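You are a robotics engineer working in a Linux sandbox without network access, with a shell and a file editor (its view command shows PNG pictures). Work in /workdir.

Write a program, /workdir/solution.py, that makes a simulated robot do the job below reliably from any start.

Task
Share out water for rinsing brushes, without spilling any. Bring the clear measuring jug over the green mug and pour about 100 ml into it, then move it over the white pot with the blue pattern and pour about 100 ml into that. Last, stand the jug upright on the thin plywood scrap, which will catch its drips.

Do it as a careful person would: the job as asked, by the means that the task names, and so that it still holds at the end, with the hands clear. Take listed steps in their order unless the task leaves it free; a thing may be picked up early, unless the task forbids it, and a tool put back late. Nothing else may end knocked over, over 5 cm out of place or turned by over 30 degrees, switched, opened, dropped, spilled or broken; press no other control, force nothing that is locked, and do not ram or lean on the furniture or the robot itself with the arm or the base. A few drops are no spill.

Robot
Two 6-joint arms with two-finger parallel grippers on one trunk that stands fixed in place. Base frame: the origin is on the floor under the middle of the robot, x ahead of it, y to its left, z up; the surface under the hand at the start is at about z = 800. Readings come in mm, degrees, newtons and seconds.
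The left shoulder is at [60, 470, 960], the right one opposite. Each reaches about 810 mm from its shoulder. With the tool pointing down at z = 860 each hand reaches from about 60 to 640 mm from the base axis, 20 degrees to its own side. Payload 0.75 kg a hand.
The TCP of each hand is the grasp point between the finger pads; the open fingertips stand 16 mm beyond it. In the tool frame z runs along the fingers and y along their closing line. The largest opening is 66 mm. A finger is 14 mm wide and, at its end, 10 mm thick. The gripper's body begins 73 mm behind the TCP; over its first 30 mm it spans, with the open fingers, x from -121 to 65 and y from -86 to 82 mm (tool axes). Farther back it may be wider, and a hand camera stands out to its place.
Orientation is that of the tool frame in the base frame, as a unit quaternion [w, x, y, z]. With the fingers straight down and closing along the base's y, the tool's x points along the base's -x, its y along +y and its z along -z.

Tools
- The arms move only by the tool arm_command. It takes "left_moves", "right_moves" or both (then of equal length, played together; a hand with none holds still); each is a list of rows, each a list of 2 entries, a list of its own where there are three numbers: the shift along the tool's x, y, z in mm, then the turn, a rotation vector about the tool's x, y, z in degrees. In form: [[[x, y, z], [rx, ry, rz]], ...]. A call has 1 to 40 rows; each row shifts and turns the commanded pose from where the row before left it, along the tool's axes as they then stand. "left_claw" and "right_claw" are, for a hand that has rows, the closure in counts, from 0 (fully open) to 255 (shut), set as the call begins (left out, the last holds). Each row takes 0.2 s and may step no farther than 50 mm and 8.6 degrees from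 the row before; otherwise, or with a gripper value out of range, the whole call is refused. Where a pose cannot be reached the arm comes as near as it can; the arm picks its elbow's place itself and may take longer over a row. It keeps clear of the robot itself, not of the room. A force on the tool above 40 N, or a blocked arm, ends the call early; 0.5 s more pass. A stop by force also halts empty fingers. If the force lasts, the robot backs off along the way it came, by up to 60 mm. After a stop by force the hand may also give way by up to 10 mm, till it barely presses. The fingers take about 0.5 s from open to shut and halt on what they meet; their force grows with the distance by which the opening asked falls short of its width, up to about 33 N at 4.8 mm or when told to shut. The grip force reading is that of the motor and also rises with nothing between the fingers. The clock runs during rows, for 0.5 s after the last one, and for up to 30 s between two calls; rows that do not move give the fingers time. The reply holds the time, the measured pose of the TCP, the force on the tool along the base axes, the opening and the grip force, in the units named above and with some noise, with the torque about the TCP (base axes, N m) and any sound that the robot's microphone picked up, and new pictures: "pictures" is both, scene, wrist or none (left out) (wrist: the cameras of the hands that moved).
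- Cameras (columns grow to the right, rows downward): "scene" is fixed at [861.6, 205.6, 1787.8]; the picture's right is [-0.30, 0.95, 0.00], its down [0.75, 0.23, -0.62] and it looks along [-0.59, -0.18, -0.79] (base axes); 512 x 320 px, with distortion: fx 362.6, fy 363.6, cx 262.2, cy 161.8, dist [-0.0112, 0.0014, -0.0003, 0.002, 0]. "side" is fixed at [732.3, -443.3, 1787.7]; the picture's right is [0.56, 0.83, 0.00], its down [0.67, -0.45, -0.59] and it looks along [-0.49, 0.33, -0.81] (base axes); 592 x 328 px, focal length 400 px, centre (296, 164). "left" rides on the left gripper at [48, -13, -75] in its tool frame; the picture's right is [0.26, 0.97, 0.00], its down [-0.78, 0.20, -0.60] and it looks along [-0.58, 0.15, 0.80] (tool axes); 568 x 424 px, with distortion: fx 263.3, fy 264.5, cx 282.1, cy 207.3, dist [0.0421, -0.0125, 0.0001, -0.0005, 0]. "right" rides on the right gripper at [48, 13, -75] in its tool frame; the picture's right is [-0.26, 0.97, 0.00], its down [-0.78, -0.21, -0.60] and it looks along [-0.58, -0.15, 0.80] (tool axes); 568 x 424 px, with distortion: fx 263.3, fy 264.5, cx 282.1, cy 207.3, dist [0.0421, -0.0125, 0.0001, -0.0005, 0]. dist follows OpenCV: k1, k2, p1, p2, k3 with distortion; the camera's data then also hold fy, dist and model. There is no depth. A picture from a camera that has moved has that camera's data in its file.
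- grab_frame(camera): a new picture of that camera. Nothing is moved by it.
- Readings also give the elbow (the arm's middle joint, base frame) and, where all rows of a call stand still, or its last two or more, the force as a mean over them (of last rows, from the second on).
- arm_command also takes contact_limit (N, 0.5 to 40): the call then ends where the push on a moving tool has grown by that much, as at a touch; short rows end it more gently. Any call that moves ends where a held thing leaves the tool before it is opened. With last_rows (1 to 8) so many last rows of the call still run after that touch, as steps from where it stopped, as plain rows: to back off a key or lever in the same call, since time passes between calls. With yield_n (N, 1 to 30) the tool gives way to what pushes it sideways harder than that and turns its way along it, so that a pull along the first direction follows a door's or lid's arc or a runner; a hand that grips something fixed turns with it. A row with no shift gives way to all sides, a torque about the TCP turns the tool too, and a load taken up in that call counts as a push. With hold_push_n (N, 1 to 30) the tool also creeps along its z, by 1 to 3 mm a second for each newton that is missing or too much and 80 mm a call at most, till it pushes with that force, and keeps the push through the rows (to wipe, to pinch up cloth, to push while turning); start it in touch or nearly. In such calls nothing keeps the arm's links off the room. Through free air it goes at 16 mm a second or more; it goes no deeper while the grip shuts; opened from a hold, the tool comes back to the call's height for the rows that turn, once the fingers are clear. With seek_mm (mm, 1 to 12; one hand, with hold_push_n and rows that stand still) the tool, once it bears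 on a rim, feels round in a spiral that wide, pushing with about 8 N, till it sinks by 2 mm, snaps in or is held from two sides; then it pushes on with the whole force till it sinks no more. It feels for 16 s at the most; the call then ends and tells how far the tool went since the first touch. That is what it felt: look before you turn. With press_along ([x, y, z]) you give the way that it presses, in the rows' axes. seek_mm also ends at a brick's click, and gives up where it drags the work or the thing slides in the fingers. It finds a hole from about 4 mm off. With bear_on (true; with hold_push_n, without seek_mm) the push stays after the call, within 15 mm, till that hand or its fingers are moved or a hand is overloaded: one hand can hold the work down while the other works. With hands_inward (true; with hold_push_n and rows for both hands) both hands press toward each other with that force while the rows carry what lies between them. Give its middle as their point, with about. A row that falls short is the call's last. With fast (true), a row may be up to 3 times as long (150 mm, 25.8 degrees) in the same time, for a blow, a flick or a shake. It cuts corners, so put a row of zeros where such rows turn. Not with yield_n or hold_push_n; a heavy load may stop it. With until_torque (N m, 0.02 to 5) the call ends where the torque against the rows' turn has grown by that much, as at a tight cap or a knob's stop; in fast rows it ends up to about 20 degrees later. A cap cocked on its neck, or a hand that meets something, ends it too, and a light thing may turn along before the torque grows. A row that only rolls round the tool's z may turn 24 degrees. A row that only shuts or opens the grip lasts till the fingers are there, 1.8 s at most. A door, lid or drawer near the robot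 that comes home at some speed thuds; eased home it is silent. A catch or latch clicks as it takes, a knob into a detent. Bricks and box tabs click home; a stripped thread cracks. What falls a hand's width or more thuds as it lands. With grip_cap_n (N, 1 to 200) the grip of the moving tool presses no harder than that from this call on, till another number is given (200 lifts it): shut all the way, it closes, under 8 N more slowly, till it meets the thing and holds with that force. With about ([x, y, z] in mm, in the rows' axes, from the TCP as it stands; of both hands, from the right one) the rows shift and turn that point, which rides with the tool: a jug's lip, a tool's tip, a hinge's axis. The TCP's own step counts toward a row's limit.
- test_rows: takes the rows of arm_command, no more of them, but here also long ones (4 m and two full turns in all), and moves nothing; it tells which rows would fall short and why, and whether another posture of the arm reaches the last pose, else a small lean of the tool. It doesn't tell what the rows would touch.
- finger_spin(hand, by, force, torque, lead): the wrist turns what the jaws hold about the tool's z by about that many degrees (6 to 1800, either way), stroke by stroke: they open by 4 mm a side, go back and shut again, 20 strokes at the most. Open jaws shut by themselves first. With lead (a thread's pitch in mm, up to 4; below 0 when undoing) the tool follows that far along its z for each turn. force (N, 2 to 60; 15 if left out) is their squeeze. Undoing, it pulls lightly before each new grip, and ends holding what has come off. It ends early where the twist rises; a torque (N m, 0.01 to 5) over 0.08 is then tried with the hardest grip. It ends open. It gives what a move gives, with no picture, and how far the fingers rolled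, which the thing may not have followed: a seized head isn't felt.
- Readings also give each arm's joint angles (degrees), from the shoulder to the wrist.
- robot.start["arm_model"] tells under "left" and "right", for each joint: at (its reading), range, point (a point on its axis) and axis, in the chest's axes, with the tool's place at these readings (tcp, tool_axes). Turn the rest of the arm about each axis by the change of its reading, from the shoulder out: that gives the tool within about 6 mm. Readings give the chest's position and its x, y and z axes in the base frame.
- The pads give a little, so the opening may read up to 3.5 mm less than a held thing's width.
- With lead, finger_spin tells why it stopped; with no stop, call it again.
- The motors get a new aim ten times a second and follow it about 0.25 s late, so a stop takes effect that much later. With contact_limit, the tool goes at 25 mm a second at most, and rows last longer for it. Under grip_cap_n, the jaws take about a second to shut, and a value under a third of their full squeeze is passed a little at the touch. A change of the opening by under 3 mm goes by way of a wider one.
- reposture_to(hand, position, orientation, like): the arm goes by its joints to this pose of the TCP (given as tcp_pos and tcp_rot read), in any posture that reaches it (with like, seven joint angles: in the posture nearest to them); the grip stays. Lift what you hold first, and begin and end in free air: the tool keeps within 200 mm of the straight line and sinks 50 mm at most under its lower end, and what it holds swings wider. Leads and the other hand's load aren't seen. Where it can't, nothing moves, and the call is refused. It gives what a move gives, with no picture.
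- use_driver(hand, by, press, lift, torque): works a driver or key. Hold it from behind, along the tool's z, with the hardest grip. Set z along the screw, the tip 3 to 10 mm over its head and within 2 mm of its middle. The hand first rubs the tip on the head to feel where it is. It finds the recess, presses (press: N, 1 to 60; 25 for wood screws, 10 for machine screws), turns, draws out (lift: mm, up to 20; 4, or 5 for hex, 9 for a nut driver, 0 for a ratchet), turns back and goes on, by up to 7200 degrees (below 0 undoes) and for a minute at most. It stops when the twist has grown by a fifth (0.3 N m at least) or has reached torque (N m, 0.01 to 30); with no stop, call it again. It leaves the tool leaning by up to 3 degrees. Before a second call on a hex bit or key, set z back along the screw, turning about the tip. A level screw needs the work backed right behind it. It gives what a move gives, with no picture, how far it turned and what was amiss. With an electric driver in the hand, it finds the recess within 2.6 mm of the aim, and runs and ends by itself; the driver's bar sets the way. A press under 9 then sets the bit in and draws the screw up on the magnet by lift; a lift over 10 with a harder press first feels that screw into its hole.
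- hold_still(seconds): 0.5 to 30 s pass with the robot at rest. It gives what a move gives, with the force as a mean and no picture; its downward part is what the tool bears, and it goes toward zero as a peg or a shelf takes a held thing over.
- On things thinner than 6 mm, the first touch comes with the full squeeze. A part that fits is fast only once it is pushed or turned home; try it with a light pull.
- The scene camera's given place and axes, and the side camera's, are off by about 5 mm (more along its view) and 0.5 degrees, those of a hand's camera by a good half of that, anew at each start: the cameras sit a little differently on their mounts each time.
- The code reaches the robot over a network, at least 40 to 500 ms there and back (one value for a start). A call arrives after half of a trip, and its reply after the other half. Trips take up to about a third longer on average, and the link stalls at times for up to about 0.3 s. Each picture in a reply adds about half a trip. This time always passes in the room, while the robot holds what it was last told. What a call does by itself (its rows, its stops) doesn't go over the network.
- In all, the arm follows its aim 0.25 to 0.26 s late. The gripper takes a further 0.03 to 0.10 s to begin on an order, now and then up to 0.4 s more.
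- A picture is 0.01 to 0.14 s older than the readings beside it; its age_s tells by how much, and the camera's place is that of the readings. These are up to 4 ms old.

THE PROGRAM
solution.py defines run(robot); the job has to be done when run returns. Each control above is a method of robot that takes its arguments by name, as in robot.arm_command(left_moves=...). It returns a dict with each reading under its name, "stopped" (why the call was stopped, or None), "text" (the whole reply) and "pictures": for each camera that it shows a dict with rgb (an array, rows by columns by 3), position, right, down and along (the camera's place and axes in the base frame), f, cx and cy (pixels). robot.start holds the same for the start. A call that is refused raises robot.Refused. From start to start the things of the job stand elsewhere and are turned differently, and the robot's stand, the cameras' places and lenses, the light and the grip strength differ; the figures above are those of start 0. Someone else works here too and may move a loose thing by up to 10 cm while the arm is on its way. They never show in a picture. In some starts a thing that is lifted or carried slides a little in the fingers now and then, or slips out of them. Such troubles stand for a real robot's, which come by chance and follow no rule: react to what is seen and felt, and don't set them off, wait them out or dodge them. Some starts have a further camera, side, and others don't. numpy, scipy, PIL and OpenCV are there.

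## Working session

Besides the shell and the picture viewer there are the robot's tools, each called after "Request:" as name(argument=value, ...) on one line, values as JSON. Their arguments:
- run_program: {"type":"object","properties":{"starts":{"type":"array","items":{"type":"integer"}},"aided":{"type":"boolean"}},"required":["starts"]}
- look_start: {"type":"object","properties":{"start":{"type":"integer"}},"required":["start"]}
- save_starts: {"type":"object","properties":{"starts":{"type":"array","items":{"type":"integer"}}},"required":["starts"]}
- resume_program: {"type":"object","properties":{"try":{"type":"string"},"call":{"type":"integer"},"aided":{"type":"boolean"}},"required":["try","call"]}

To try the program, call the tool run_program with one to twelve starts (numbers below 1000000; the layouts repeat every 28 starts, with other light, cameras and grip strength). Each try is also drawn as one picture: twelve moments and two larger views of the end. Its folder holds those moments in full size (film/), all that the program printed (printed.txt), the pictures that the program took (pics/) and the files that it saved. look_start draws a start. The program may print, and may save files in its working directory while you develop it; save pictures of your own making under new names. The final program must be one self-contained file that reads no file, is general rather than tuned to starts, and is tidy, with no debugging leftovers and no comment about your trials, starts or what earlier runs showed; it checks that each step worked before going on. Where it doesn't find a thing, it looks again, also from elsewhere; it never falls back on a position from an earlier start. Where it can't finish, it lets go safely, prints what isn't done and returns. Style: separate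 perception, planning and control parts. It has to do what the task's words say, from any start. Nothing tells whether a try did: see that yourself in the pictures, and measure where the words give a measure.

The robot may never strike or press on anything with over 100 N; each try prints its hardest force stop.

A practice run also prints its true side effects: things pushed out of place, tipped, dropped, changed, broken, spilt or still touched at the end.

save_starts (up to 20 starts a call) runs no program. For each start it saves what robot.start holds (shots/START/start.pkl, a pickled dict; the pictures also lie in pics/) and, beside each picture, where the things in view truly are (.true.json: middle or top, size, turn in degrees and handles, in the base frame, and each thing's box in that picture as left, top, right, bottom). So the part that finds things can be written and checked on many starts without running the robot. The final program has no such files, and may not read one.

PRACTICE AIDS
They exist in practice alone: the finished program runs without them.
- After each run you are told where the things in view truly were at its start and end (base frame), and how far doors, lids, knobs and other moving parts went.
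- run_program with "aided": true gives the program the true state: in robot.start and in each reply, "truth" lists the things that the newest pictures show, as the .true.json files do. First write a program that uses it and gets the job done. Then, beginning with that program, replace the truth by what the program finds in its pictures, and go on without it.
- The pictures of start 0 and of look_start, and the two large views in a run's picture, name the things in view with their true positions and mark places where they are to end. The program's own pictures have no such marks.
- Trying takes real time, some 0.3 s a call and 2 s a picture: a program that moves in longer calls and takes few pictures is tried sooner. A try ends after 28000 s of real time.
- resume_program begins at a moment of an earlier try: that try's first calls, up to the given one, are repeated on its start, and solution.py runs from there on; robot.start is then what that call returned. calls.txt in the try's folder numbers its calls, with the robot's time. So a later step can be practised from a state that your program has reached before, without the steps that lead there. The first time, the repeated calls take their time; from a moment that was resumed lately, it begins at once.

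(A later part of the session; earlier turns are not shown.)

View /workdir/tmp/a.png

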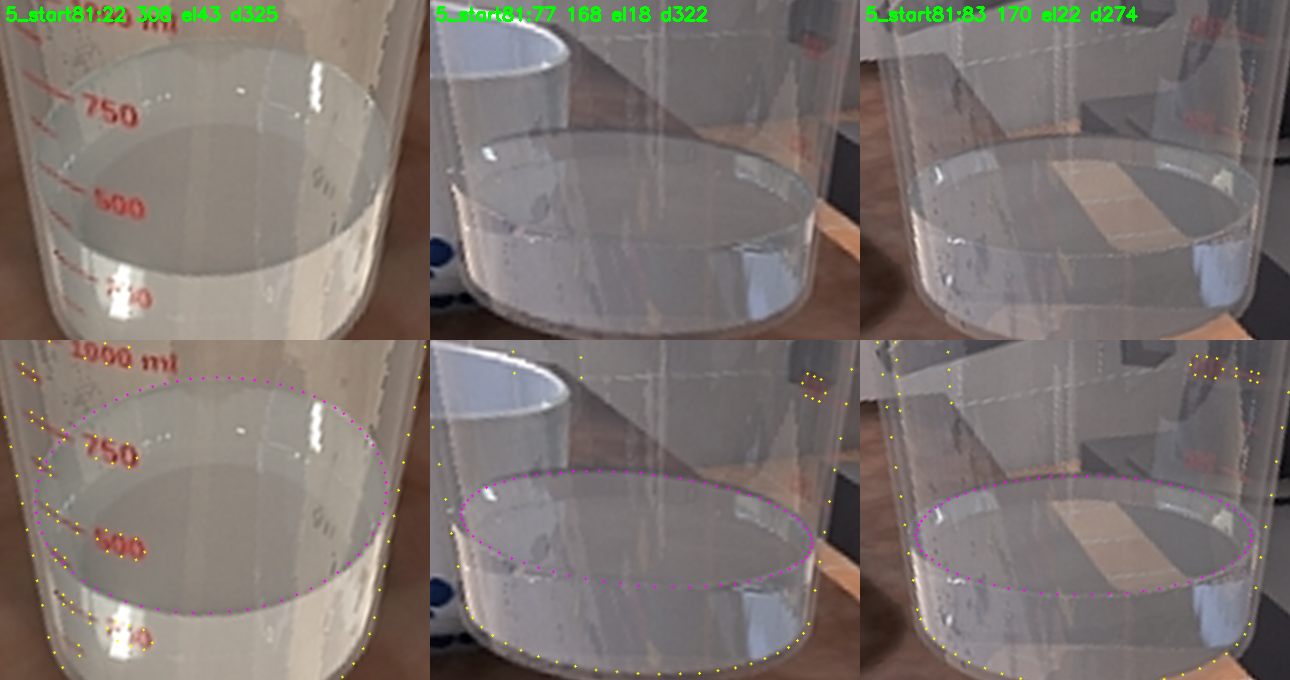

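```bash
cd /workdir; wc -l src/*; cat src/a_geometry* src/b_robot* src/c_things*
```

```text
    83 src/a_geometry.py
    95 src/b_robot.py
   197 src/c_things.py
   112 src/d_picture.py
   286 src/e_belief.py
   163 src/f_eyes.py
   504 src/g_planning.py
   163 src/h_control.py
   528 src/i_job.py
  2131 total
"""Share out water from the measuring jug, then stand the jug on the plywood.

Parts: geometry, robot model, models of the things, perception, planning,
control, and the job that ties them together. Units: mm, degrees, ml, seconds.
"""
import contextlib
import itertools
import math
from collections import Counter
from dataclasses import dataclass, replace

import cv2
import numpy as np
from scipy.spatial.transform import Rotation


# =============================================================================
# Geometry
# =============================================================================

def turn(axis, degrees):
    """4x4 turn(s) about axis 0, 1 or 2; `degrees` may be an array."""
    a = np.radians(np.asarray(degrees, float))
    i, j = (axis + 1) % 3, (axis + 2) % 3
    m = np.zeros(a.shape + (4, 4))
    m[..., axis, axis] = m[..., 3, 3] = 1
    m[..., i, i] = m[..., j, j] = np.cos(a)
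    m[..., j, i] = np.sin(a)
    m[..., i, j] = -m[..., j, i]
    return m


def shift(x, y, z):
    """4x4 shift(s); the arguments may be arrays."""
    p = np.stack(np.broadcast_arrays(x, y, z), -1).astype(float)
    m = np.zeros(p.shape[:-1] + (4, 4)) + np.eye(4)
    m[..., :3, 3] = p
    return m


def inverse(m):
    out = np.zeros(m.shape)
    out[..., :3, :3] = np.swapaxes(m[..., :3, :3], -1, -2)
    out[..., :3, 3] = -(out[..., :3, :3] @ m[..., :3, 3:])[..., 0]
    out[..., 3, 3] = 1
    return out


def apply(m, points):
    """Carry points (n x 3) by the pose(s) m."""
    return points @ np.swapaxes(m[..., :3, :3], -1, -2) + m[..., None, :3, 3]


def from_twist(twist):
    """Pose(s) from rotation vector (degrees) and shift."""
    twist = np.asarray(twist, float)
    m = shift(twist[..., 3], twist[..., 4], twist[..., 5])
    m[..., :3, :3] = Rotation.from_rotvec(np.radians(twist[..., :3])).as_matrix()
    return m


def to_twist(m):
    flat = m.reshape(-1, 4, 4)
    spin = np.degrees(Rotation.from_matrix(flat[:, :3, :3]).as_rotvec())
    return np.hstack([spin, flat[:, :3, 3]]).reshape(m.shape[:-2] + (6,))


def wrap(degrees):
    return (degrees + 180) % 360 - 180


def unit(v):
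    return v / (np.linalg.norm(v, axis=-1, keepdims=True) + 1e-12)


def heading(m):
    """Compass direction of a pose's x axis."""
    return np.degrees(np.arctan2(m[..., 1, 0], m[..., 0, 0]))


def lean(m):
    """Angle between a pose's z axis and the vertical."""
    return np.degrees(np.arccos(np.clip(m[..., 2, 2], -1, 1)))


# =============================================================================
# Robot model
# =============================================================================

HANDS = ("left", "right")
OTHER = {"left": "right", "right": "left"}
MIRROR = {"left": -1, "right": 1}
SHOULDER = {"left": np.array([60.0, 470, 960]), "right": np.array([60.0, -470, 960])}
UPPER_ARM, UPPER_ARM_BEND = math.hypot(300, 60), math.degrees(math.atan2(60, 300))
FOREARM, HAND_LENGTH = 300.0, 199.8
JOINT_RANGE = np.array([[-175, 175], [-104, 70], [2, 178], [-175, 175], [-105, 126], [-175, 175]])
FULL_OPENING = 66.2
SHOULDER_STRENGTH = 12.2    # N m against which the shoulder can still rise


def arm_frames(hand, q):
    """Frames of the six links for joint angles q (... x 6); the last is the tool."""
    q, s = np.asarray(q, float), MIRROR[hand]
    steps = (shift(*SHOULDER[hand]) @ turn(2, s * q[..., 0]),
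             turn(1, q[..., 1]),
             shift(60, 0, 300) @ turn(1, q[..., 2] - 90),
             shift(200, 0, 0) @ turn(0, s * q[..., 3]),
             shift(FOREARM - 200, 0, 0) @ turn(1, q[..., 4]),
             shift(HAND_LENGTH, 0, 0) @ turn(0, s * q[..., 5]) @ turn(1, 90))
    return list(itertools.accumulate(steps, np.matmul))


def tool_pose(hand, q):
    return arm_frames(hand, q)[-1]


def joints_for(hand, pose, wrist):
    """Joint angles for tool pose(s), the wrist bent down (+1) or up (-1); NaN if too far."""
    s = MIRROR[hand]
    w = pose[..., :3, 3] - HAND_LENGTH * pose[..., :3, 2] - SHOULDER[hand]
    swing = np.degrees(np.arctan2(w[..., 1], w[..., 0]))
    d = np.linalg.norm(w, axis=-1)
    with np.errstate(invalid="ignore"):
        bend = np.arccos((d * d - UPPER_ARM ** 2 - FOREARM ** 2) / (2 * UPPER_ARM * FOREARM))
        rise = np.arcsin(w[..., 2] / d) + np.arccos(
            (d * d + UPPER_ARM ** 2 - FOREARM ** 2) / (2 * UPPER_ARM * d))
    shoulder = 90 - np.degrees(rise) - UPPER_ARM_BEND
    elbow = np.degrees(bend) + UPPER_ARM_BEND
    m = turn(1, 90 - shoulder - elbow) @ turn(2, -swing) @ pose @ turn(1, -90)
    pitch = wrist * np.degrees(np.arccos(np.clip(m[..., 0, 0], -1, 1)))
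    twist = np.degrees(np.arctan2(wrist * m[..., 1, 0], -wrist * m[..., 2, 0]))
    roll = np.degrees(np.arctan2(wrist * m[..., 0, 1], wrist * m[..., 0, 2]))
    return np.stack([s * swing, shoulder, elbow, s * twist, pitch, s * roll], -1)


def joint_torques(hand, frames, point):
    """Torque on each joint (N m) from a weight of 1 N at a point."""
    axes = np.array([frame[:3, axis] for frame, axis in zip(frames, (2, 1, 1, 0, 1, 2))])
    levers = point - np.array([frame[:3, 3] for frame in frames])
    s = MIRROR[hand]
    return (np.cross(levers, [0, 0, -0.001]) * axes).sum(1) * [s, 1, 1, s, 1, s]


def shoulder_torque(hand, q, grip, weight):
    """Torque (N m) on the shoulder from the arm itself and a jug of this weight (N) held with `grip`."""
    swing, _, elbow, _, wrist, tool = arm_frames(hand, q)
    loads = ((9.6, elbow), (8.4, wrist), (3.9, tool), (weight, tool @ grip @ shift(0, 0, 40)))
    return sum(newtons * (inverse(swing) @ frame)[..., 0, 3] for newtons, frame in loads) / 1000


def joint_margin(q):
    """Degrees left to the nearest joint limit; very low where there is no posture."""
    room = np.minimum(q - JOINT_RANGE[:, 0], JOINT_RANGE[:, 1] - q).min(-1)
    return np.nan_to_num(room, nan=-999.0)


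def hand_balls(opening):
    """Balls (x, y, z, radius) that fill the hand, in the tool frame; the first eight are fingers."""
    half = opening / 2
    fingers = [(0, side * (half + out), z, r) for side in (-1, 1)
               for out, z, r in ((3, 10, 6), (5, -6, 11), (9, -28, 19), (13, -54, 26))]
    rail = [(x, y, -88, 16) for x in (-9, 9) for y in (-68, -45, -15, 15, 45, 68)]
    fittings = [(54, -10, -82, 15), (54, 10, -82, 15), (-50, 0, -130, 22),
                (-92, -10, -118, 31), (-92, 10, -118, 31), (0, 0, -125, 40), (0, 0, -165, 40)]
    return np.array(fingers + rail + fittings, float)


FOREARM_BALLS = np.array([(x, 0, 0, 42) for x in range(0, 301, 50)], float)
UPPER_ARM_BALLS = np.array([(0, 0, z, 48) for z in range(0, 301, 60)], float)


def arm_balls(frames, opening):
    """Balls (... x n x 4) that fill the hand, the forearm and the upper arm, in that order."""
    parts = []
    for link, balls in ((5, hand_balls(opening)), (2, FOREARM_BALLS), (1, UPPER_ARM_BALLS)):
        centres = apply(frames[link], balls[:, :3])
        parts.append(np.concatenate([centres, 0 * centres[..., :1] + balls[:, 3:]], -1))
    return np.concatenate(parts, -2)


# =============================================================================
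# Models of the things (origin: middle of the foot; jug spout and mug handle on +x)
# =============================================================================

TABLE_Z = 800.0
UP = np.array([0.0, 0, 1])
CLEAR, GREEN, PALE, TAN, RED = range(5)     # colour features in which an edge may show

JUG_HEIGHT, JUG_FOOT, JUG_TOP, JUG_SPOUT = 145.0, 49.8, 59.7, 11.6
JUG_FLOOR, JUG_WALL = 4.8, 1.8
HANDLE_X, HANDLE_TOP, HANDLE_END, HANDLE_BEND = -94.6, 132.5, 42.0, 16.6
HANDLE_WIDTH, HANDLE_THICKNESS = 22.0, 12.0
LIP = np.array([JUG_TOP + JUG_SPOUT, 0, JUG_HEIGHT])
THROAT_X, THROAT_Z = 56.5, 126.3        # where the wall gives way to the spout
SCALE = np.array([20.3, 36.4, 52.0, 67.1, 81.4, 95.3, 108.7, 121.9])    # heights of its marks, 125 ml apart
MUG_RADIUS, MUG_HEIGHT = 39.0, 95.0
POT_RADIUS, POT_HEIGHT = 82.3, 125.0
PLYWOOD_SIZE = (171.2, 114.8, 6.0)

# Upright cylinders (x, radius, height) that contain each thing.
SOLIDS = {"jug": [(0, 61, 146), (58, 14, 146), (-72, 13, 139), (-90, 13, 139)],
          "mug": [(0, 40, 95), (50, 12, 91), (66, 12, 82)],
          "pot": [(0, 84, 125)],
          "plywood": []}
MIDDLES = {"jug": np.array([-15.0, 0, 80]), "mug": np.array([0.0, 0, 70]),
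           "pot": np.array([0.0, 0, 90]), "plywood": np.zeros(3)}


def circle(radius, z, angles):
    c, s = np.cos(angles), np.sin(angles)
    return np.stack([radius * c, radius * s, z + 0 * c], -1)


def around(n):
    return (np.arange(n) + 0.5) * 2 * np.pi / n - np.pi


def jug_radius(z):
    return JUG_FOOT + (JUG_TOP - JUG_FOOT) * z / JUG_HEIGHT


def jug_rim(angles, spout=JUG_SPOUT):
    return circle(JUG_TOP + spout * np.exp(-(angles / 0.31) ** 2), JUG_HEIGHT, angles)


def edge(points, along, inward, feature):
    """Rows of: point, direction of the edge, direction to its bright side, feature."""
    return np.column_stack([points, along, inward, np.full(len(points), feature)])


def ring_edge(points, feature):
    along = unit(np.roll(points, -1, 0) - np.roll(points, 1, 0))
    return edge(points, along, along[:, [1, 0, 2]] * [-1, 1, 0], feature)


def body_edge(eye, foot_radius, top_radius, height, corner, feature, n):
    """Silhouette of a tapered, round body with a rounded foot, seen from `eye`."""
    taper = (top_radius - foot_radius) / height
    rows = []
    reach = (foot_radius + taper * eye[2]) / (math.hypot(eye[0], eye[1]) + 1e-9)
    z = np.linspace(corner, height, n + 2)[1:-1]
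    for side in (-1, 1) if abs(reach) < 0.97 else ():
        a = np.full(n, math.atan2(eye[1], eye[0]) + side * math.acos(reach))
        out = circle(1, 0, a)
        rows.append(edge(circle(foot_radius + taper * z, z, a), out * taper + [0, 0, 1], -out, feature))
    a = around(4 * n)
    out = circle(1, 0, a)
    core = circle(foot_radius + taper * corner - corner, corner, a)
    across, up = ((eye - core) * out).sum(1), eye[2] - corner
    slope = np.arctan2(up, across) - np.sign(eye[2]) * np.arccos(np.minimum(corner / np.hypot(across, up), 1))
    normal = out * np.cos(slope)[:, None] + np.sin(slope)[:, None] * [0, 0, 1]
    foot = edge(core + corner * normal, circle(1, 0, a + np.pi / 2), -normal, feature)
    return np.vstack(rows + [foot[(slope < -taper) & (slope > -np.pi / 2)]])


def handle_edge(eye, x, z, half_width, half_thickness, feature):
    """Silhouette of an oval bar that runs through the points (x, 0, z)."""
    spine = np.stack([x, 0 * x, z], -1)
    along = unit(np.gradient(spine, axis=0))
    flat = along[:, ::-1] * [-1, 0, 1]
    normal = unit(np.cross(along, eye - spine))
    a, b = half_width * normal[:, 1:2], half_thickness * (normal * flat).sum(1, keepdims=True)
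    offset = (half_width * a * [0, 1, 0] + half_thickness * b * flat) / (np.hypot(a, b) + 1e-9)
    side_on = np.abs((along * unit(eye - spine)).sum(1)) < 0.97
    return np.vstack([edge(spine + s * offset, along, -s * normal, feature)[side_on] for s in (-1, 1)])


def clear_of_body(eye, edges, radius, height):
    """The edges whose line of sight misses an upright cylinder on the origin."""
    points = edges[:, :3]
    ray = points[:, None] + np.linspace(-160, 160, 41)[:, None] * unit(eye - points)[:, None]
    inside = (np.hypot(ray[..., 0], ray[..., 1]) < radius) & (np.abs(ray[..., 2] - height / 2) < height / 2)
    return edges[~inside.any(1)]


def scale_edges(eye):
    """Borders of the red strokes and numbers on the jug's wall, where they are legible."""
    rows = []
    for angles, heights, half, across in (((71, 75), SCALE, 0.6, False), ((82,), SCALE[1::2], 0.6, False),
                                          ((91, 95, 99), SCALE[1:6:2], 2.9, False),
                                          ((91, 96, 101), SCALE[7:], 2.2, False), ((95,), SCALE[1:6:2], 6.0, True)):
        a, z = (grid.ravel() for grid in np.meshgrid(np.radians(angles), heights))
        points, round_about = circle(jug_radius(z), z, a), circle(1, 0, a + np.pi / 2)
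        along, out = (0 * points + UP, round_about) if across else (round_about, 0 * points + UP)
        distance, ray = np.linalg.norm(eye - points, axis=1), unit(eye - points)
        facing = (circle(1, 0, a) * ray).sum(1)
        blurred = np.hypot(half, distance / 250 / np.linalg.norm(np.cross(ray, out), axis=1))[:, None]
        legible = (distance < 560 * np.abs(facing) ** 0.7) & ((facing > 0) | (z > 60))
        rows += [edge(points + side * blurred * out, along, -side * out, RED)[legible] for side in (-1, 1)]
    return np.vstack(rows)


def jug_edges(eye, plain):
    """Edges to be seen from `eye`; `plain` leaves out what depends on the thing's turn."""
    a = around(60)
    rim = ring_edge(jug_rim(a, 0 if plain else JUG_SPOUT), CLEAR)
    rim[:, 6:9] -= UP
    far = (circle(1, (JUG_FOOT - JUG_TOP) / JUG_HEIGHT, a) * (eye - rim[:, :3])).sum(1) < 0
    rim = rim[far == (eye[2] > JUG_HEIGHT)]
    body = body_edge(eye, JUG_FOOT, JUG_TOP, JUG_HEIGHT, 3.7, CLEAR, 14)
    if plain:
        return np.vstack([rim, body])
    under_spout = (np.abs(body[:, 1]) < 0.75 * body[:, 0]) & (body[:, 2] > 80)
    bend = np.linspace(0, np.pi / 2, 5)[1:-1]
    x0, z0 = HANDLE_X + HANDLE_BEND, HANDLE_TOP - HANDLE_BEND
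    x = np.r_[np.linspace(-63, x0, 5), x0 - HANDLE_BEND * np.sin(bend), np.full(11, HANDLE_X)]
    z = np.r_[np.full(5, HANDLE_TOP), z0 + HANDLE_BEND * np.cos(bend), np.linspace(z0, HANDLE_END + 6, 11)]
    handle = handle_edge(eye, x, z, HANDLE_WIDTH / 2, HANDLE_THICKNESS / 2, CLEAR)
    return np.vstack([rim, body[~under_spout], handle, scale_edges(eye)])


def mug_edges(eye, plain):
    rows = [ring_edge(circle(MUG_RADIUS, MUG_HEIGHT - 0.4, around(40)), PALE),
            body_edge(eye, MUG_RADIUS, MUG_RADIUS, MUG_HEIGHT, 7.7, GREEN, 9)]
    if not plain:
        a = np.linspace(-1.25, 1.25, 11)
        handle = handle_edge(eye, 40.1 + 31 * np.cos(a), 55 + 31 * np.sin(a), 7.2, 4.6, GREEN)
        rows.append(clear_of_body(eye, handle, MUG_RADIUS + 2, MUG_HEIGHT))
    return np.vstack(rows)


def pot_edges(eye, plain):
    return np.vstack([ring_edge(circle(POT_RADIUS, POT_HEIGHT - 2, around(60)), CLEAR),
                      body_edge(eye, 73.6, POT_RADIUS, POT_HEIGHT - 5, 27, CLEAR, 9)])


def plywood_edges(eye, plain):
    length, width, thickness = PLYWOOD_SIZE
    rows = []
    for quarter, (reach, half) in enumerate([(length / 2, width / 2), (width / 2, length / 2)] * 2):
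        frame = turn(2, 90 * quarter)
        y = np.linspace(6 - half, half - 6, round(half / 4))
        z = thickness if eye @ frame[:3, 0] < reach else 0.7 * thickness
        points = apply(frame, np.stack([reach + 0 * y, y, z + 0 * y], -1))
        rows.append(edge(points, 0 * points + frame[:3, 1], 0 * points - frame[:3, 0], TAN))
    return np.vstack(rows)


EDGES = {"mug": mug_edges, "plywood": plywood_edges, "pot": pot_edges, "jug": jug_edges}


# --- the water in the jug ----------------------------------------------------------

def water_edges(level, up):
    """Outline of the surface; `level` is its height on the jug's axis."""
    a, inset = around(72), JUG_WALL + 1.2
    slant = np.cos(a) * up[0] / up[2] + np.sin(a) * up[1] / up[2]
    z = level - (jug_radius(level) - inset) * slant
    return ring_edge(circle(jug_radius(z) - inset, z, a), CLEAR)


LEVELS = np.arange(JUG_FLOOR, JUG_HEIGHT, 1.0)
LEVEL_VOLUMES = np.r_[0, np.cumsum(np.pi * (jug_radius(LEVELS[1:] - 0.5) - JUG_WALL) ** 2)] / 1000


def volume_at_level(level):
    return float(np.interp(level, LEVELS, LEVEL_VOLUMES))


def level_of_volume(volume):
    return float(np.interp(volume, LEVEL_VOLUMES, LEVELS))


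def capacity(tilt):
    """Water that stays in the jug when it is tipped toward its spout."""
    z = LEVELS + 0.5
    radius = jug_radius(z) - JUG_WALL
    shore = np.clip((THROAT_X - (THROAT_Z - z) / math.tan(math.radians(tilt))) / radius, -1, 1)
    return float((radius ** 2 * (np.arccos(shore) - shore * np.sqrt(1 - shore ** 2))).sum() / 1000)


def tilt_for_volume(volume):
    """Tilt at which just this much water stays in the jug."""
    tilts = np.arange(85.0, 20, -1)
    return float(np.interp(volume, [capacity(tilt) for tilt in tilts], tilts))
```

```bash
cd /workdir; cat src/g_planning*
```

```text
# =============================================================================
# Planning
# =============================================================================

PORTION = 100.0
WRISTS = (-1, 1)
APPROACH = 55.0
CLEAR_HEIGHT = TABLE_Z + JUG_HEIGHT + 20    # a hand above this passes over all the things
STAND_EDGE, STAND_TOP = 170.0, 835.0        # the robot's own base plate
REST = np.array([0.0, -35, 95, 0, 100, 0])
POUR_TILTS, BEARINGS = np.arange(0.0, 81, 8), np.arange(0, 360, 10)
RIMS = {"mug": (MUG_RADIUS, MUG_HEIGHT), "pot": (POT_RADIUS, POT_HEIGHT)}
JUG_POINTS = np.vstack([circle(jug_radius(z), z, around(14) + np.pi / 14) for z in (0, 35, 70, 100, 125, 145)]
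                       + [[LIP, (64, 0, 130), (HANDLE_X - 6, 0, 42), (HANDLE_X - 6, 0, 90)]])


@dataclass(eq=False)
class Hold:
    """A way for one arm to hold the jug."""
    hand: str
    wrist: int
    tool: np.ndarray        # pose of the tool in the jug's frame
    opening: float          # of the fingers on the way in
    widths: tuple           # least and most between them when they hold
    lift: float             # height to which the jug is raised before it is carried
    pours: bool             # firm enough to pour with
    risk: float             # cost, for each newton lifted, of the jug twisting in the fingers
    droop: float = 0.0      # degrees by which the lifted jug will hang forward
    twist: int = 0          # side to which the forearm has to stay twisted, if any

    @property
    def grip(self):
        """Expected pose of the carried jug in the tool frame."""
        pivot = shift(*self.tool[:3, 3])
        return inverse(self.tool) @ pivot @ turn(1, self.droop) @ inverse(pivot)

    def twist_cost(self, q):
        twist = self.twist * q[..., 3] if self.twist else np.abs(q[..., 3])
        return np.where(twist < 0, np.inf, 0.3 * shortfall(-twist, -100, -172))


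def handle_holds(hand, wrist, side, pitch):
    """From the side, one finger through the handle. Steep pads bear the jug's leverage best.

    With a steep hand and the wrist bent up, the forearm cannot twist over without tipping the jug.
    """
    tool = shift(HANDLE_X, 0, 79) @ turn(2, side * 90) @ turn(1, 90 + pitch) @ shift(0, 0, 1)
    return [Hold(hand, wrist, tool, opening=30, widths=(7, 13), lift=140, pours=True, risk=(28 - pitch) / 45,
                 droop=3, twist=twist) for twist in ((-1, 1) if wrist < 0 and pitch > 25 else (0,))]


def rim_hold(hand, angle, slant):
    """Pinches the wall from above. It serves to turn a jug whose handle is out of reach."""
    height = JUG_HEIGHT - 20
    taper = math.degrees(math.atan2(JUG_TOP - JUG_FOOT, JUG_HEIGHT))
    wall = turn(2, angle) @ shift(jug_radius(height) - JUG_WALL / 2, 0, height) @ turn(1, taper)
    tool = wall @ turn(2, -90) @ turn(1, 180 + slant)
    return Hold(hand, 1, tool, opening=34, widths=(1, 9), lift=40, pours=False, risk=0)


HOLDS = [hold for way in itertools.product(HANDS, WRISTS, (-1, 1), (16, 22, 28)) for hold in handle_holds(*way)]
HOLDS += [rim_hold(hand, side * angle, slant) for hand in HANDS for side in (-1, 1)
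          for angle, slant in ((55, 0), (125, 0), (90, -28), (90, 28))]


@dataclass
class Leg:
    """One spell of carrying: pick the jug up, pour into `targets`, stand it at `stand`."""
    hold: Hold
    targets: list
    stand: np.ndarray
    place: object           # "plywood", or the x and y of a stand on the table


def jug_balls(poses):
    points = apply(poses, JUG_POINTS)
    return np.concatenate([points, np.ones(points.shape[:-1] + (1,))], -1)


def ball_gap(first, second):
    """Least distance between two sets of balls; `first` may have leading axes."""
    distance = np.linalg.norm(first[..., :, None, :3] - second[..., None, :, :3], axis=-1)
    return (distance - first[..., :, None, 3] - second[..., None, :, 3]).min((-1, -2))


def solid_gap(balls, solids):
    """Least distance from balls to upright cylinders (x, y, radius, top)."""
    beside = np.hypot(balls[..., None, 0] - solids[:, 0], balls[..., None, 1] - solids[:, 1]) - solids[:, 2]
    above = balls[..., None, 2] - solids[:, 3]
    distance = np.hypot(np.maximum(beside, 0), np.maximum(above, 0)) + np.minimum(np.maximum(beside, above), 0)
    return (distance - balls[..., None, 3]).min((-1, -2))


def joint_line(start, end, step=4.0):
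    return np.linspace(start, end, 2 + int(np.abs(end - start).max() / step))


def shortfall(value, ample, least):
    """0 where `value` is ample, rising to 1 at the least allowed, and infinite below."""
    value = np.nan_to_num(value, nan=-999.0)
    return np.where(value < least, np.inf, np.clip((ample - value) / (ample - least), 0, 1) ** 2)


def strain(q):
    """Cost of postures near a joint limit, or so stretched that friction reads as a large force."""
    return shortfall(joint_margin(q), 20, 4) + shortfall(q[..., 2], 70, 29)


def chain_cost(q, least_bend=9):
    """Cost of a straight move of the tool through the postures along the last but one axis."""
    with np.errstate(invalid="ignore"):
        jump = np.abs(np.diff(q, axis=-2)).max((-1, -2), initial=0)
    return strain(q).max(-1) + shortfall(-jump, -20, -45) + shortfall(np.abs(q[..., 4]).min(-1), 25, least_bend)


def usable_part(path, least_bend=9):
    """The path up to where the arm can no longer follow it, or the wrist gets straighter than `least_bend`."""
    end = len(path)
    while end > 1 and np.isinf(chain_cost(path[:end], least_bend)):
        end -= 1
    return path[:end]


class Planner:
    """Chooses postures and paths from the belief. It moves nothing."""

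    def __init__(self, belief):
        self.belief = belief
        self.random = np.random.default_rng(1)

    # --- clearance -----------------------------------------------------------------

    def solids(self, with_jug):
        b = self.belief
        rows = [(*SHOULDER[hand][:2], 85, 930) for hand in HANDS]
        for name in b.anchor:
            if name == "jug" and (b.holder or not with_jug):
                continue
            pose = b.pose(name)
            for x, radius, height in SOLIDS[name]:
                if name in b.unturned:
                    x, radius = 0, abs(x) + radius
                rows.append((*apply(pose, np.array([[x, 0, 0]]))[0, :2], radius, pose[2, 3] + height))
        return np.array(rows)

    def floor(self, balls):
        """Height to stay above: away from the job's things, tall clutter may stand."""
        things = np.array([self.belief.pose(name)[:2, 3] for name in self.belief.anchor] or [[400, 0]])
        away = np.linalg.norm(balls[..., None, :2] - things, axis=-1).min(-1)
        clutter = np.clip(2 * np.minimum(away - 290, balls[..., 0] - 400), 0, 290)
        return np.where(balls[..., 0] - balls[..., 3] < STAND_EDGE, STAND_TOP, TABLE_Z + 6 + clutter)

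    def occupied(self, hand, q):
        """Balls that fill an arm, and the jug if it holds it, at all these postures."""
        b = self.belief
        balls = b.balls(hand, q).reshape(-1, 4)
        if b.holder != hand:
            return balls
        return np.vstack([balls, jug_balls(b.tool(hand, q) @ b.grip()).reshape(-1, 4)[::3] + [0, 0, 0, 14]])

    def gap(self, hand, q, opening, grip=None, at_jug=False, others=()):
        """Clearance of the arm at postures q, and of the jug if held with `grip`.

        `at_jug` leaves out the standing jug; `others` are further balls to keep clear of.
        """
        frames = self.belief.frames(hand, q)
        balls = arm_balls(frames, opening)
        forearm = len(hand_balls(0))
        upper_arm = forearm + len(FOREARM_BALLS)
        moving = balls[..., :upper_arm, :]
        gaps = [(moving[..., 2] - moving[..., 3] - self.floor(moving)).min(-1),
                solid_gap(moving, self.solids(grip is None and not at_jug)),
                ball_gap(balls[..., :forearm - 2, :], balls[..., upper_arm:, :]),
                ball_gap(balls[..., 8:forearm - 2, :], balls[..., forearm:upper_arm - 1, :]) + 18]
        if grip is not None:
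            jug = jug_balls(frames[-1] @ grip)
            gaps += [solid_gap(jug, self.solids(False)), ball_gap(jug[..., ::2, :], balls[..., forearm:, :])]
            balls = np.concatenate([balls, jug[..., ::2, :]], -2)
        if len(others):
            gaps.append(ball_gap(balls, others) - 25)
        return np.nan_to_num(np.min(gaps, 0), nan=-999.0)

    def other_arm(self, hand):
        return self.occupied(OTHER[hand], self.belief.joints[OTHER[hand]])

    def lowest(self, hand, q):
        balls = self.belief.balls(hand, q)[..., :len(hand_balls(0)), :]
        return (balls[..., 2] - balls[..., 3]).min(-1)

    def burden(self, hand, q, grip, portions=0):
        """Cost of postures in which the shoulder can hardly raise the jug, once so many portions are out."""
        torque = shoulder_torque(hand, q, grip, self.belief.weight(portions * PORTION))
        return shortfall(SHOULDER_STRENGTH - torque, 1.2, 0)

    # --- picking up and standing -------------------------------------------------------

    def way_in(self, hold, stands):
        """Postures on the way in to the standing jug."""
        steps = shift(0, 0, np.linspace(-APPROACH, 0, 4))
        return self.belief.solve(hold.hand, stands[..., None, :, :] @ hold.tool @ steps, hold.wrist)

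    def way_up(self, hold, stands):
        """Postures on the way up from there with the jug hanging level."""
        steps = shift(0, 0, np.arange(0, hold.lift + 1, 20))
        return self.belief.solve(hold.hand, steps @ stands[..., None, :, :] @ inverse(hold.grip), hold.wrist)

    def rise(self, hold, stand):
        """The way up from a stand, as far as the wrist stays well bent."""
        way_up = usable_part(self.way_up(hold, stand), 3)
        return way_up[:max(3, len(usable_part(way_up, 14)))]

    def way_down(self, hold, stand, height):
        """Postures that lower the held jug from where it is to this height over a stand."""
        b = self.belief
        heights = np.linspace(b.pose("jug")[2, 3] - stand[2, 3], height, 8)
        return usable_part(b.solve(hold.hand, shift(0, 0, heights) @ stand @ inverse(hold.grip), hold.wrist), 3)

    def stand_cost(self, hold, stands):
        """Cost of picking the jug up from, or standing it at, each stand."""
        way_in, way_up = self.way_in(hold, stands), self.way_up(hold, stands)
        cost = chain_cost(np.concatenate([way_in, way_up[:, :3]], 1))
        ok = np.isfinite(cost)
        if ok.any():
            gap = self.gap(hold.hand, way_in[ok][:, [0, 2, 3]], hold.opening, at_jug=True).min(-1)
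            cost[ok] += shortfall(gap, 30, 8) + hold.twist_cost(way_in[ok, -1]) + np.minimum(chain_cost(way_up[ok]), 1)
        return cost + (0 if hold.pours else 1)

    def lift_cost(self, hold, stands, portions):
        """Cost of taking up the jug's weight at each stand, once so many portions are out."""
        q = self.belief.solve(hold.hand, stands @ hold.tool, hold.wrist)
        return self.burden(hold.hand, q, hold.grip, portions) + hold.risk * self.belief.weight(portions * PORTION)

    # --- pouring -------------------------------------------------------------------------

    def pour_poses(self, target, bearing, tilts):
        """Poses of the jug as it tips toward `bearing`, its lip over the target."""
        radius, height = RIMS[target]
        tilts = np.asarray(tilts, float)
        drop = JUG_HEIGHT * np.cos(np.radians(tilts)) * np.clip((58 - tilts) / 30, 0, 1)
        back = radius * 0.2 + 50 * np.clip((40 - tilts) / 40, 0, 1)
        lip = shift(-back, 0, height + 26 + np.maximum(drop, 0)) @ turn(1, tilts) @ shift(*-LIP)
        place = shift(*self.belief.pose(target)[:2, 3], TABLE_Z)
        return place @ turn(2, np.asarray(bearing)[..., None]) @ lip

    def pour_postures(self, hold, target, bearing, tilts):
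        poses = self.pour_poses(target, bearing, tilts)
        return self.belief.solve(hold.hand, poses @ inverse(hold.grip), hold.wrist)

    def pour_costs(self, hold, target, bearings, portions=0):
        """Cost of pouring into the target toward each bearing."""
        q = self.pour_postures(hold, target, bearings, POUR_TILTS)
        cost = chain_cost(q) + self.burden(hold.hand, q, hold.grip, portions).max(-1) + (0 if hold.pours else np.inf)
        ok = np.isfinite(cost)
        if ok.any():
            gap = self.gap(hold.hand, q[ok], HANDLE_THICKNESS, hold.grip).min(-1)
            cost[ok] += shortfall(gap, 22, 3) + hold.twist_cost(q[ok, 0])
        return cost

    def pour_choices(self, hold, target, portions=0):
        """The best few bearings for pouring into the target, and the postures at each tilt for each."""
        costs = self.pour_costs(hold, target, BEARINGS, portions)
        bearings = BEARINGS[np.argsort(costs)[:min(8, np.isfinite(costs).sum())]]
        return bearings, self.pour_postures(hold, target, bearings, POUR_TILTS)

    # --- the order of legs -----------------------------------------------------------------

    def free_spots(self, known):
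        """Places between the things, where the table is known to be flat and free."""
        b = self.belief
        corners = [b.pose(name)[:2, 3] for name in ("mug", "pot", "plywood")] + list(known)
        hull = cv2.convexHull(np.array(corners, np.float32))
        grid = [p for p in itertools.product(range(240, 640, 30), range(-400, 300, 45))
                if cv2.pointPolygonTest(hull, p, False) >= 0]
        spots = np.array(grid + list(known), float)
        on_board = apply(inverse(b.pose("plywood")), np.column_stack([spots, 0 * spots[:, 0]]))
        beside = np.maximum(np.abs(on_board[:, :2]) - np.array(PLYWOOD_SIZE[:2]) / 2, 0)
        return spots[np.linalg.norm(beside, axis=1) > JUG_FOOT + 12]

    def stands_at(self, spots, z):
        """Stands at these spots in every turn, and the cost of how near they are to the things."""
        stands = (shift(spots[:, 0], spots[:, 1], z)[:, None] @ turn(2, np.arange(0, 360, 15))).reshape(-1, 4, 4)
        cost = shortfall(solid_gap(jug_balls(stands), self.solids(False)), 55, 8 if z > TABLE_Z else 20)
        return stands[np.isfinite(cost)], cost[np.isfinite(cost)]

    def final_stands(self):
        board = self.belief.pose("plywood")
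        along = np.array([0, -18, 18])
        spots = apply(board, np.stack([along, 0 * along, 0 * along], -1))
        stands, cost = self.stands_at(spots, TABLE_Z + PLYWOOD_SIZE[2])
        return stands, cost + 0.03 * np.linalg.norm(stands[:, :2, 3] - board[:2, 3], axis=1)

    def next_leg(self, targets, known_spots, held, penalty):
        """First leg of the cheapest way to serve the targets in order and end on the plywood.

        `held` is the Hold that has the jug already, if any. `penalty(hold, step)` is the
        added cost of a step that has failed before.
        """
        leg_cost, stages = 2.0, len(targets) + 1
        holds = HOLDS + ([held] if held else [])
        spots, spot_cost = self.stands_at(self.free_spots(known_spots), TABLE_Z)
        finals, final_cost = self.final_stands()
        at_spot = np.array([self.stand_cost(hold, spots) for hold in holds]) + spot_cost / 2
        if held:
            at_spot[-1] += [penalty(held, tuple(spot[:2, 3])) for spot in spots]
        at_final = np.array([self.stand_cost(hold, finals) + penalty(hold, "plywood") for hold in holds]) + final_cost
        lifts = np.array([[self.lift_cost(hold, spots, stage) for hold in holds] for stage in range(stages)])
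        pours = np.array([[self.pour_costs(hold, target, BEARINGS, stage).min() + penalty(hold, target)
                           for stage, target in enumerate(targets)] for hold in holds]).reshape(len(holds), -1)

        from_spot = np.full((stages, len(spots)), np.inf)
        for _ in range(5):
            ending = at_spot[None] + from_spot[:, None]
            onward = ending.min(-1, initial=np.inf)
            onward[-1] = np.minimum(onward[-1], at_final.min(-1, initial=np.inf))
            carrying = np.array([[pours[:, k:j].sum(1) + onward[j] + (0 if j >= k else np.inf)
                                  for j in range(stages)] for k in range(stages)])
            from_spot = (leg_cost + at_spot[None] + lifts + carrying.min(1)[..., None])[:, :len(HOLDS)].min(1)

        if held:
            first = np.array([np.inf] * len(HOLDS) + [0])
        else:
            here = self.belief.pose("jug")[None]
            first = np.array([(self.stand_cost(hold, here) + self.lift_cost(hold, here, 0))[0] + penalty(hold, "jug")
                              for hold in holds])
        total = carrying[0] + first
        done, way = np.unravel_index(total.argmin(), total.shape)
        if not np.isfinite(total[done, way]):
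            return None
        last = done == len(targets) and at_final[way].min(initial=np.inf) <= onward[done, way]
        stand = finals[at_final[way].argmin()] if last else spots[ending[done, way].argmin()]
        return Leg(holds[way], targets[:done], stand, "plywood" if last else tuple(stand[:2, 3]))

    def refuges(self, hold, known_spots):
        """Every stand that this hold can put the jug on, the easy and near ones first."""
        stands, cost = (np.concatenate(parts) for parts in zip(
            self.final_stands(), self.stands_at(self.free_spots(known_spots), TABLE_Z)))
        away = to_twist(inverse(self.belief.pose("jug")) @ stands) * spread_of(2, 1)
        cost = cost + self.stand_cost(hold, stands) + np.linalg.norm(away, axis=1) / 100
        return [stands[i] for i in np.argsort(cost) if np.isfinite(cost[i])]

    # --- paths -------------------------------------------------------------------------------

    def climb(self, hand, q):
        """Postures straight up from q, until the empty hand is above the things."""
        b = self.belief
        rises = np.arange(20, CLEAR_HEIGHT - self.lowest(hand, q) + 20, 20)
        path = usable_part(np.vstack([q, b.solve(hand, shift(0, 0, rises) @ b.tool(hand, q), np.sign(q[4]))]))
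        gap = self.gap(hand, path, b.opening[hand])
        return path[np.logical_and.accumulate(gap >= min(gap[0], 15) - 3)]

    def route(self, hand, goal, tries=60):
        """Pieces of path that take the empty hand to `goal` clear of everything, or None."""
        b, others = self.belief, self.other_arm(hand)
        up, down = self.climb(hand, b.joints[hand]), self.climb(hand, goal)[::-1]
        start, end = up[-1], down[0]

        def margins(path):
            return np.array([self.gap(hand, path, b.opening[hand], others=others) - 25,
                             self.lowest(hand, path) - CLEAR_HEIGHT])

        def clear(path):
            have = margins(path)
            gone = np.r_[0, np.abs(np.diff(path, axis=0)).max(1).cumsum()]
            need = np.minimum(have[:, :1] + gone / 3, have[:, -1:] + (gone[-1] - gone) / 3) - 4
            return (have >= np.minimum(need, 0)).all()

        def raised(q, amount):
            return q - amount * np.array([0, 1, 0.3, 0, 0, 0])

        detours = [[], [raised((start + end) / 2, 12)], [raised(start, 15), raised(end, 15)],
                   [raised(start, 30), raised(end, 30)], [raised(start, 15), REST, raised(end, 15)]]
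        detours += [[raised(q, 15) + self.random.normal(size=6) * [20, 15, 15, 20, 20, 20] for q in (start, end)]
                    for _ in range(tries)]
        for vias in detours:
            if all(np.isfinite(strain(via)) for via in vias):
                points = [start, *vias, end]
                pieces = [joint_line(a, c) for a, c in zip(points, points[1:])]
                if clear(np.vstack(pieces)):
                    return [piece for piece in [up, *pieces, down] if len(piece) > 1]
        return None

    def carry_route(self, hold, start, goal, tries=500):
        """Postures that carry the jug upright to `goal` clear of everything, or None.

        Routes rise, swing the wrist round the shoulder in a random bow, and come down.
        The other arm is taken to be at rest.
        """
        b, hand, grip = self.belief, hold.hand, hold.grip
        others, ends = self.occupied(OTHER[hand], REST), np.array([start, goal])
        jugs = b.tool(hand, ends) @ grip
        wrist = inverse(grip) @ shift(0, 0, -HAND_LENGTH)
        x, y, z = (jugs[:, :3, 3] + turn(2, heading(jugs))[:, :3, :3] @ wrist[:3, 3] - SHOULDER[hand]).T
        swing = np.degrees(np.arctan2(y, x))
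        first, last = np.column_stack([swing, np.hypot(x, y), z, heading(jugs) - swing])

        def chance(low, high):
            return self.random.uniform(low, high, (tries, 1))

        steps = np.linspace(0, 1, 51)
        gone, risen = np.clip((steps - 0.1) / 0.8, 0, 1), np.minimum(10 * np.minimum(steps, 1 - steps), 1)
        swing, reach, height, _ = first[:, None] + (last - first)[:, None] * gone
        bow, size = np.sin(np.pi * gone), chance(0, 1)
        swing, reach = swing + bow * size * chance(-25, 25), reach + bow * size * chance(-220, 140)
        height = height + risen * np.maximum(z.min() + chance(0, 190) - height, 0) + bow * size * chance(0, 140)
        spin = wrap(last[3] - first[3])
        spin = np.where(chance(0, 360) < abs(spin), spin - 360 * np.sign(spin), spin)
        yaw = swing + first[3] + spin * gone ** np.exp(size * chance(-0.7, 0.7))
        poses = (shift(*SHOULDER[hand]) @ turn(2, swing) @ shift(reach, 0, height) @ turn(2, yaw - swing)
                 @ shift(*-wrist[:3, 3]) @ inverse(grip))
        paths = b.solve(hand, poses, np.sign(goal[4]))
        paths[:, 0], paths[:, -1] = ends
        moves = np.abs(np.diff(paths, axis=1)).max(-1)
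        burden = np.minimum(self.burden(hand, paths[:, 1:], grip), 5) * (np.diff(paths[..., 1]) < -0.05)
        cost = (shortfall(joint_margin(paths).min(1), 10, 2) + shortfall(paths[..., 2].min(1), 70, 25)
                + shortfall(np.abs(paths[..., 4]).min(1), 22, 7) + shortfall(-moves.max(1), -15, -30)
                + burden.max(1) + np.nan_to_num(moves.sum(1)) / 300)

        def gap(q):
            return self.gap(hand, q, HANDLE_THICKNESS, grip, others=others)

        need = np.minimum((gap(ends)[:, None] - 4 + 150 * np.array([steps, 1 - steps])).min(0), 22)
        for index in np.argsort(cost)[:np.isfinite(cost).sum()]:
            if all((gap(paths[index, part]) >= need[part]).all() for part in (np.s_[5::8], np.s_[:])):
                return paths[index]
        return None

    # --- looking ---------------------------------------------------------------------------------

    def stations(self, hold):
        """Postures that show the upright jug to the other hand's camera, the nearest good one first."""
        b, hand = self.belief, hold.hand
        jug, swings = b.pose("jug"), np.arange(-40, 91, 10)
        upright = shift(*jug[:2, 3], max(jug[2, 3], TABLE_Z + POT_HEIGHT + 25)) @ turn(2, heading(jug))
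        poses = shift(*SHOULDER[hand]) @ turn(2, MIRROR[hand] * swings) @ shift(*-SHOULDER[hand]) @ upright
        q = b.solve(hand, poses @ inverse(hold.grip), hold.wrist)
        reach = np.linalg.norm(poses[:, :2, 3] - SHOULDER[OTHER[hand]][:2], axis=1)
        cost = (np.abs(swings) + np.maximum(np.abs(reach - 570) - 70, 0) / 2 + np.maximum(300 - poses[:, 0, 3], 0) / 3
                + 10 * strain(q) + 10 * shortfall(self.gap(hand, q, b.opening[hand], hold.grip), 25, 12)
                + 10 * np.minimum(self.burden(hand, q, hold.grip), 5))
        return q[np.argsort(cost)[:np.isfinite(cost).sum()]]

    def viewpoints(self, picture, point, elevations, distances, others):
        """Clear postures from which a hand's camera sees `point` above the fingers."""
        hand = picture.name
        grid = np.array(list(itertools.product(range(0, 360, 15), elevations, distances, range(0, 360, 30))), float)
        grid += self.random.uniform(-1, 1, grid.shape) * [7, 4, 25, 15]
        cameras = (shift(*point) @ turn(2, grid[:, 0]) @ turn(1, 90 + grid[:, 1]) @ shift(0, 0, -grid[:, 2])
                   @ turn(2, grid[:, 3]) @ turn(0, -13))
        q = np.vstack([self.belief.solve(hand, cameras @ inverse(picture.mount), wrist) for wrist in WRISTS])
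        with np.errstate(invalid="ignore"):
            ok = (strain(q) < 0.9) & (np.abs(q[:, 4]) > 14) & (np.abs(q[:, 3]) < 135)
        ok[ok] = self.lowest(hand, q[ok]) > CLEAR_HEIGHT
        nearness = np.tile(grid[:, 2], 2)[ok] * self.random.uniform(1, 2, ok.sum())
        clear = (posture for posture in q[ok][np.argsort(nearness)]
                 if self.gap(hand, posture, FULL_OPENING, others=others) > 30)
        return np.array(list(itertools.islice(clear, 60))).reshape(-1, 6)

    def views(self, picture, names, goal, work=None, level=None):
        """New postures for a hand's camera to see the things, the most telling about `goal` first.

        `work` are postures of the other arm to keep clear of; it is to be seen in the last of them.
        Given a `level`, the water's surface at that height in the jug is to be seen as well.
        """
        b, hand, other = self.belief, picture.name, OTHER[picture.name]
        now = b.joints[other]
        work = np.vstack([now] if work is None else [now, work])
        others = self.occupied(other, work)
        b.joints[other] = work[-1]
        point = np.mean([apply(b.pose(name), MIDDLES[name][None])[0] for name in names], 0)
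        if level:
            point, elevations, distances = point - 20 * UP, (16, 27, 38, 48), (255, 290, 330)
        else:
            elevations = (72, 84) if names[0] in b.unturned else (28, 42, 58, 75)
            distances = (260, 320, 400, 490)
        postures = self.viewpoints(picture, point, elevations, distances, others)
        postures = postures[np.abs(postures - b.joints[hand]).max(1, initial=0) > 15]
        doubts = self.doubts_left(picture, postures, names, goal, level)
        b.joints[other] = now
        return postures[np.argsort(doubts)]

    def doubts_left(self, picture, postures, names, goal, level):
        """For each posture, how much doubt about `goal` a picture from there would leave."""
        b = self.belief
        slope = b.slope(goal)[1] * spread_of(0.7, 1)[:, None]
        saved, doubts = b.snapshot(), []
        blockers = {name: b.blockers(picture, name) for name in names}
        for q in postures:
            b.forget("shake", np.diag(b.PRIORS["shake"] ** 2))
            doubt = np.abs(q - b.joints[picture.name]).max() / 600
            for name in names:
                pose, relation = b.relation(picture, name, q)
                view = b.view(picture, name, pose, b.pose(name), blockers[name], foreseen=True)
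                motion = picture.edge_motion(view.edges, pose, view.normal)
                b.correct(relation, np.zeros(6), motion.T @ (view.contrast[:, None] ** 2 * motion))
                doubt += 2 * max(0.0, 1 - view.contrast.sum() / (130 if name == "jug" else 90))
                if level:
                    view = b.view(picture, name, pose, b.pose(name), blockers[name], water_edges(level, UP), True)
                    rise = picture.edge_motion(view.edges, pose, view.normal)[:, 5] * view.contrast
                    doubt += 8 / (np.linalg.norm(rise) + 0.1)
            doubts.append(doubt + math.sqrt(np.trace(slope @ b.cov @ slope.T)))
            b.restore(saved)
        return doubts
```

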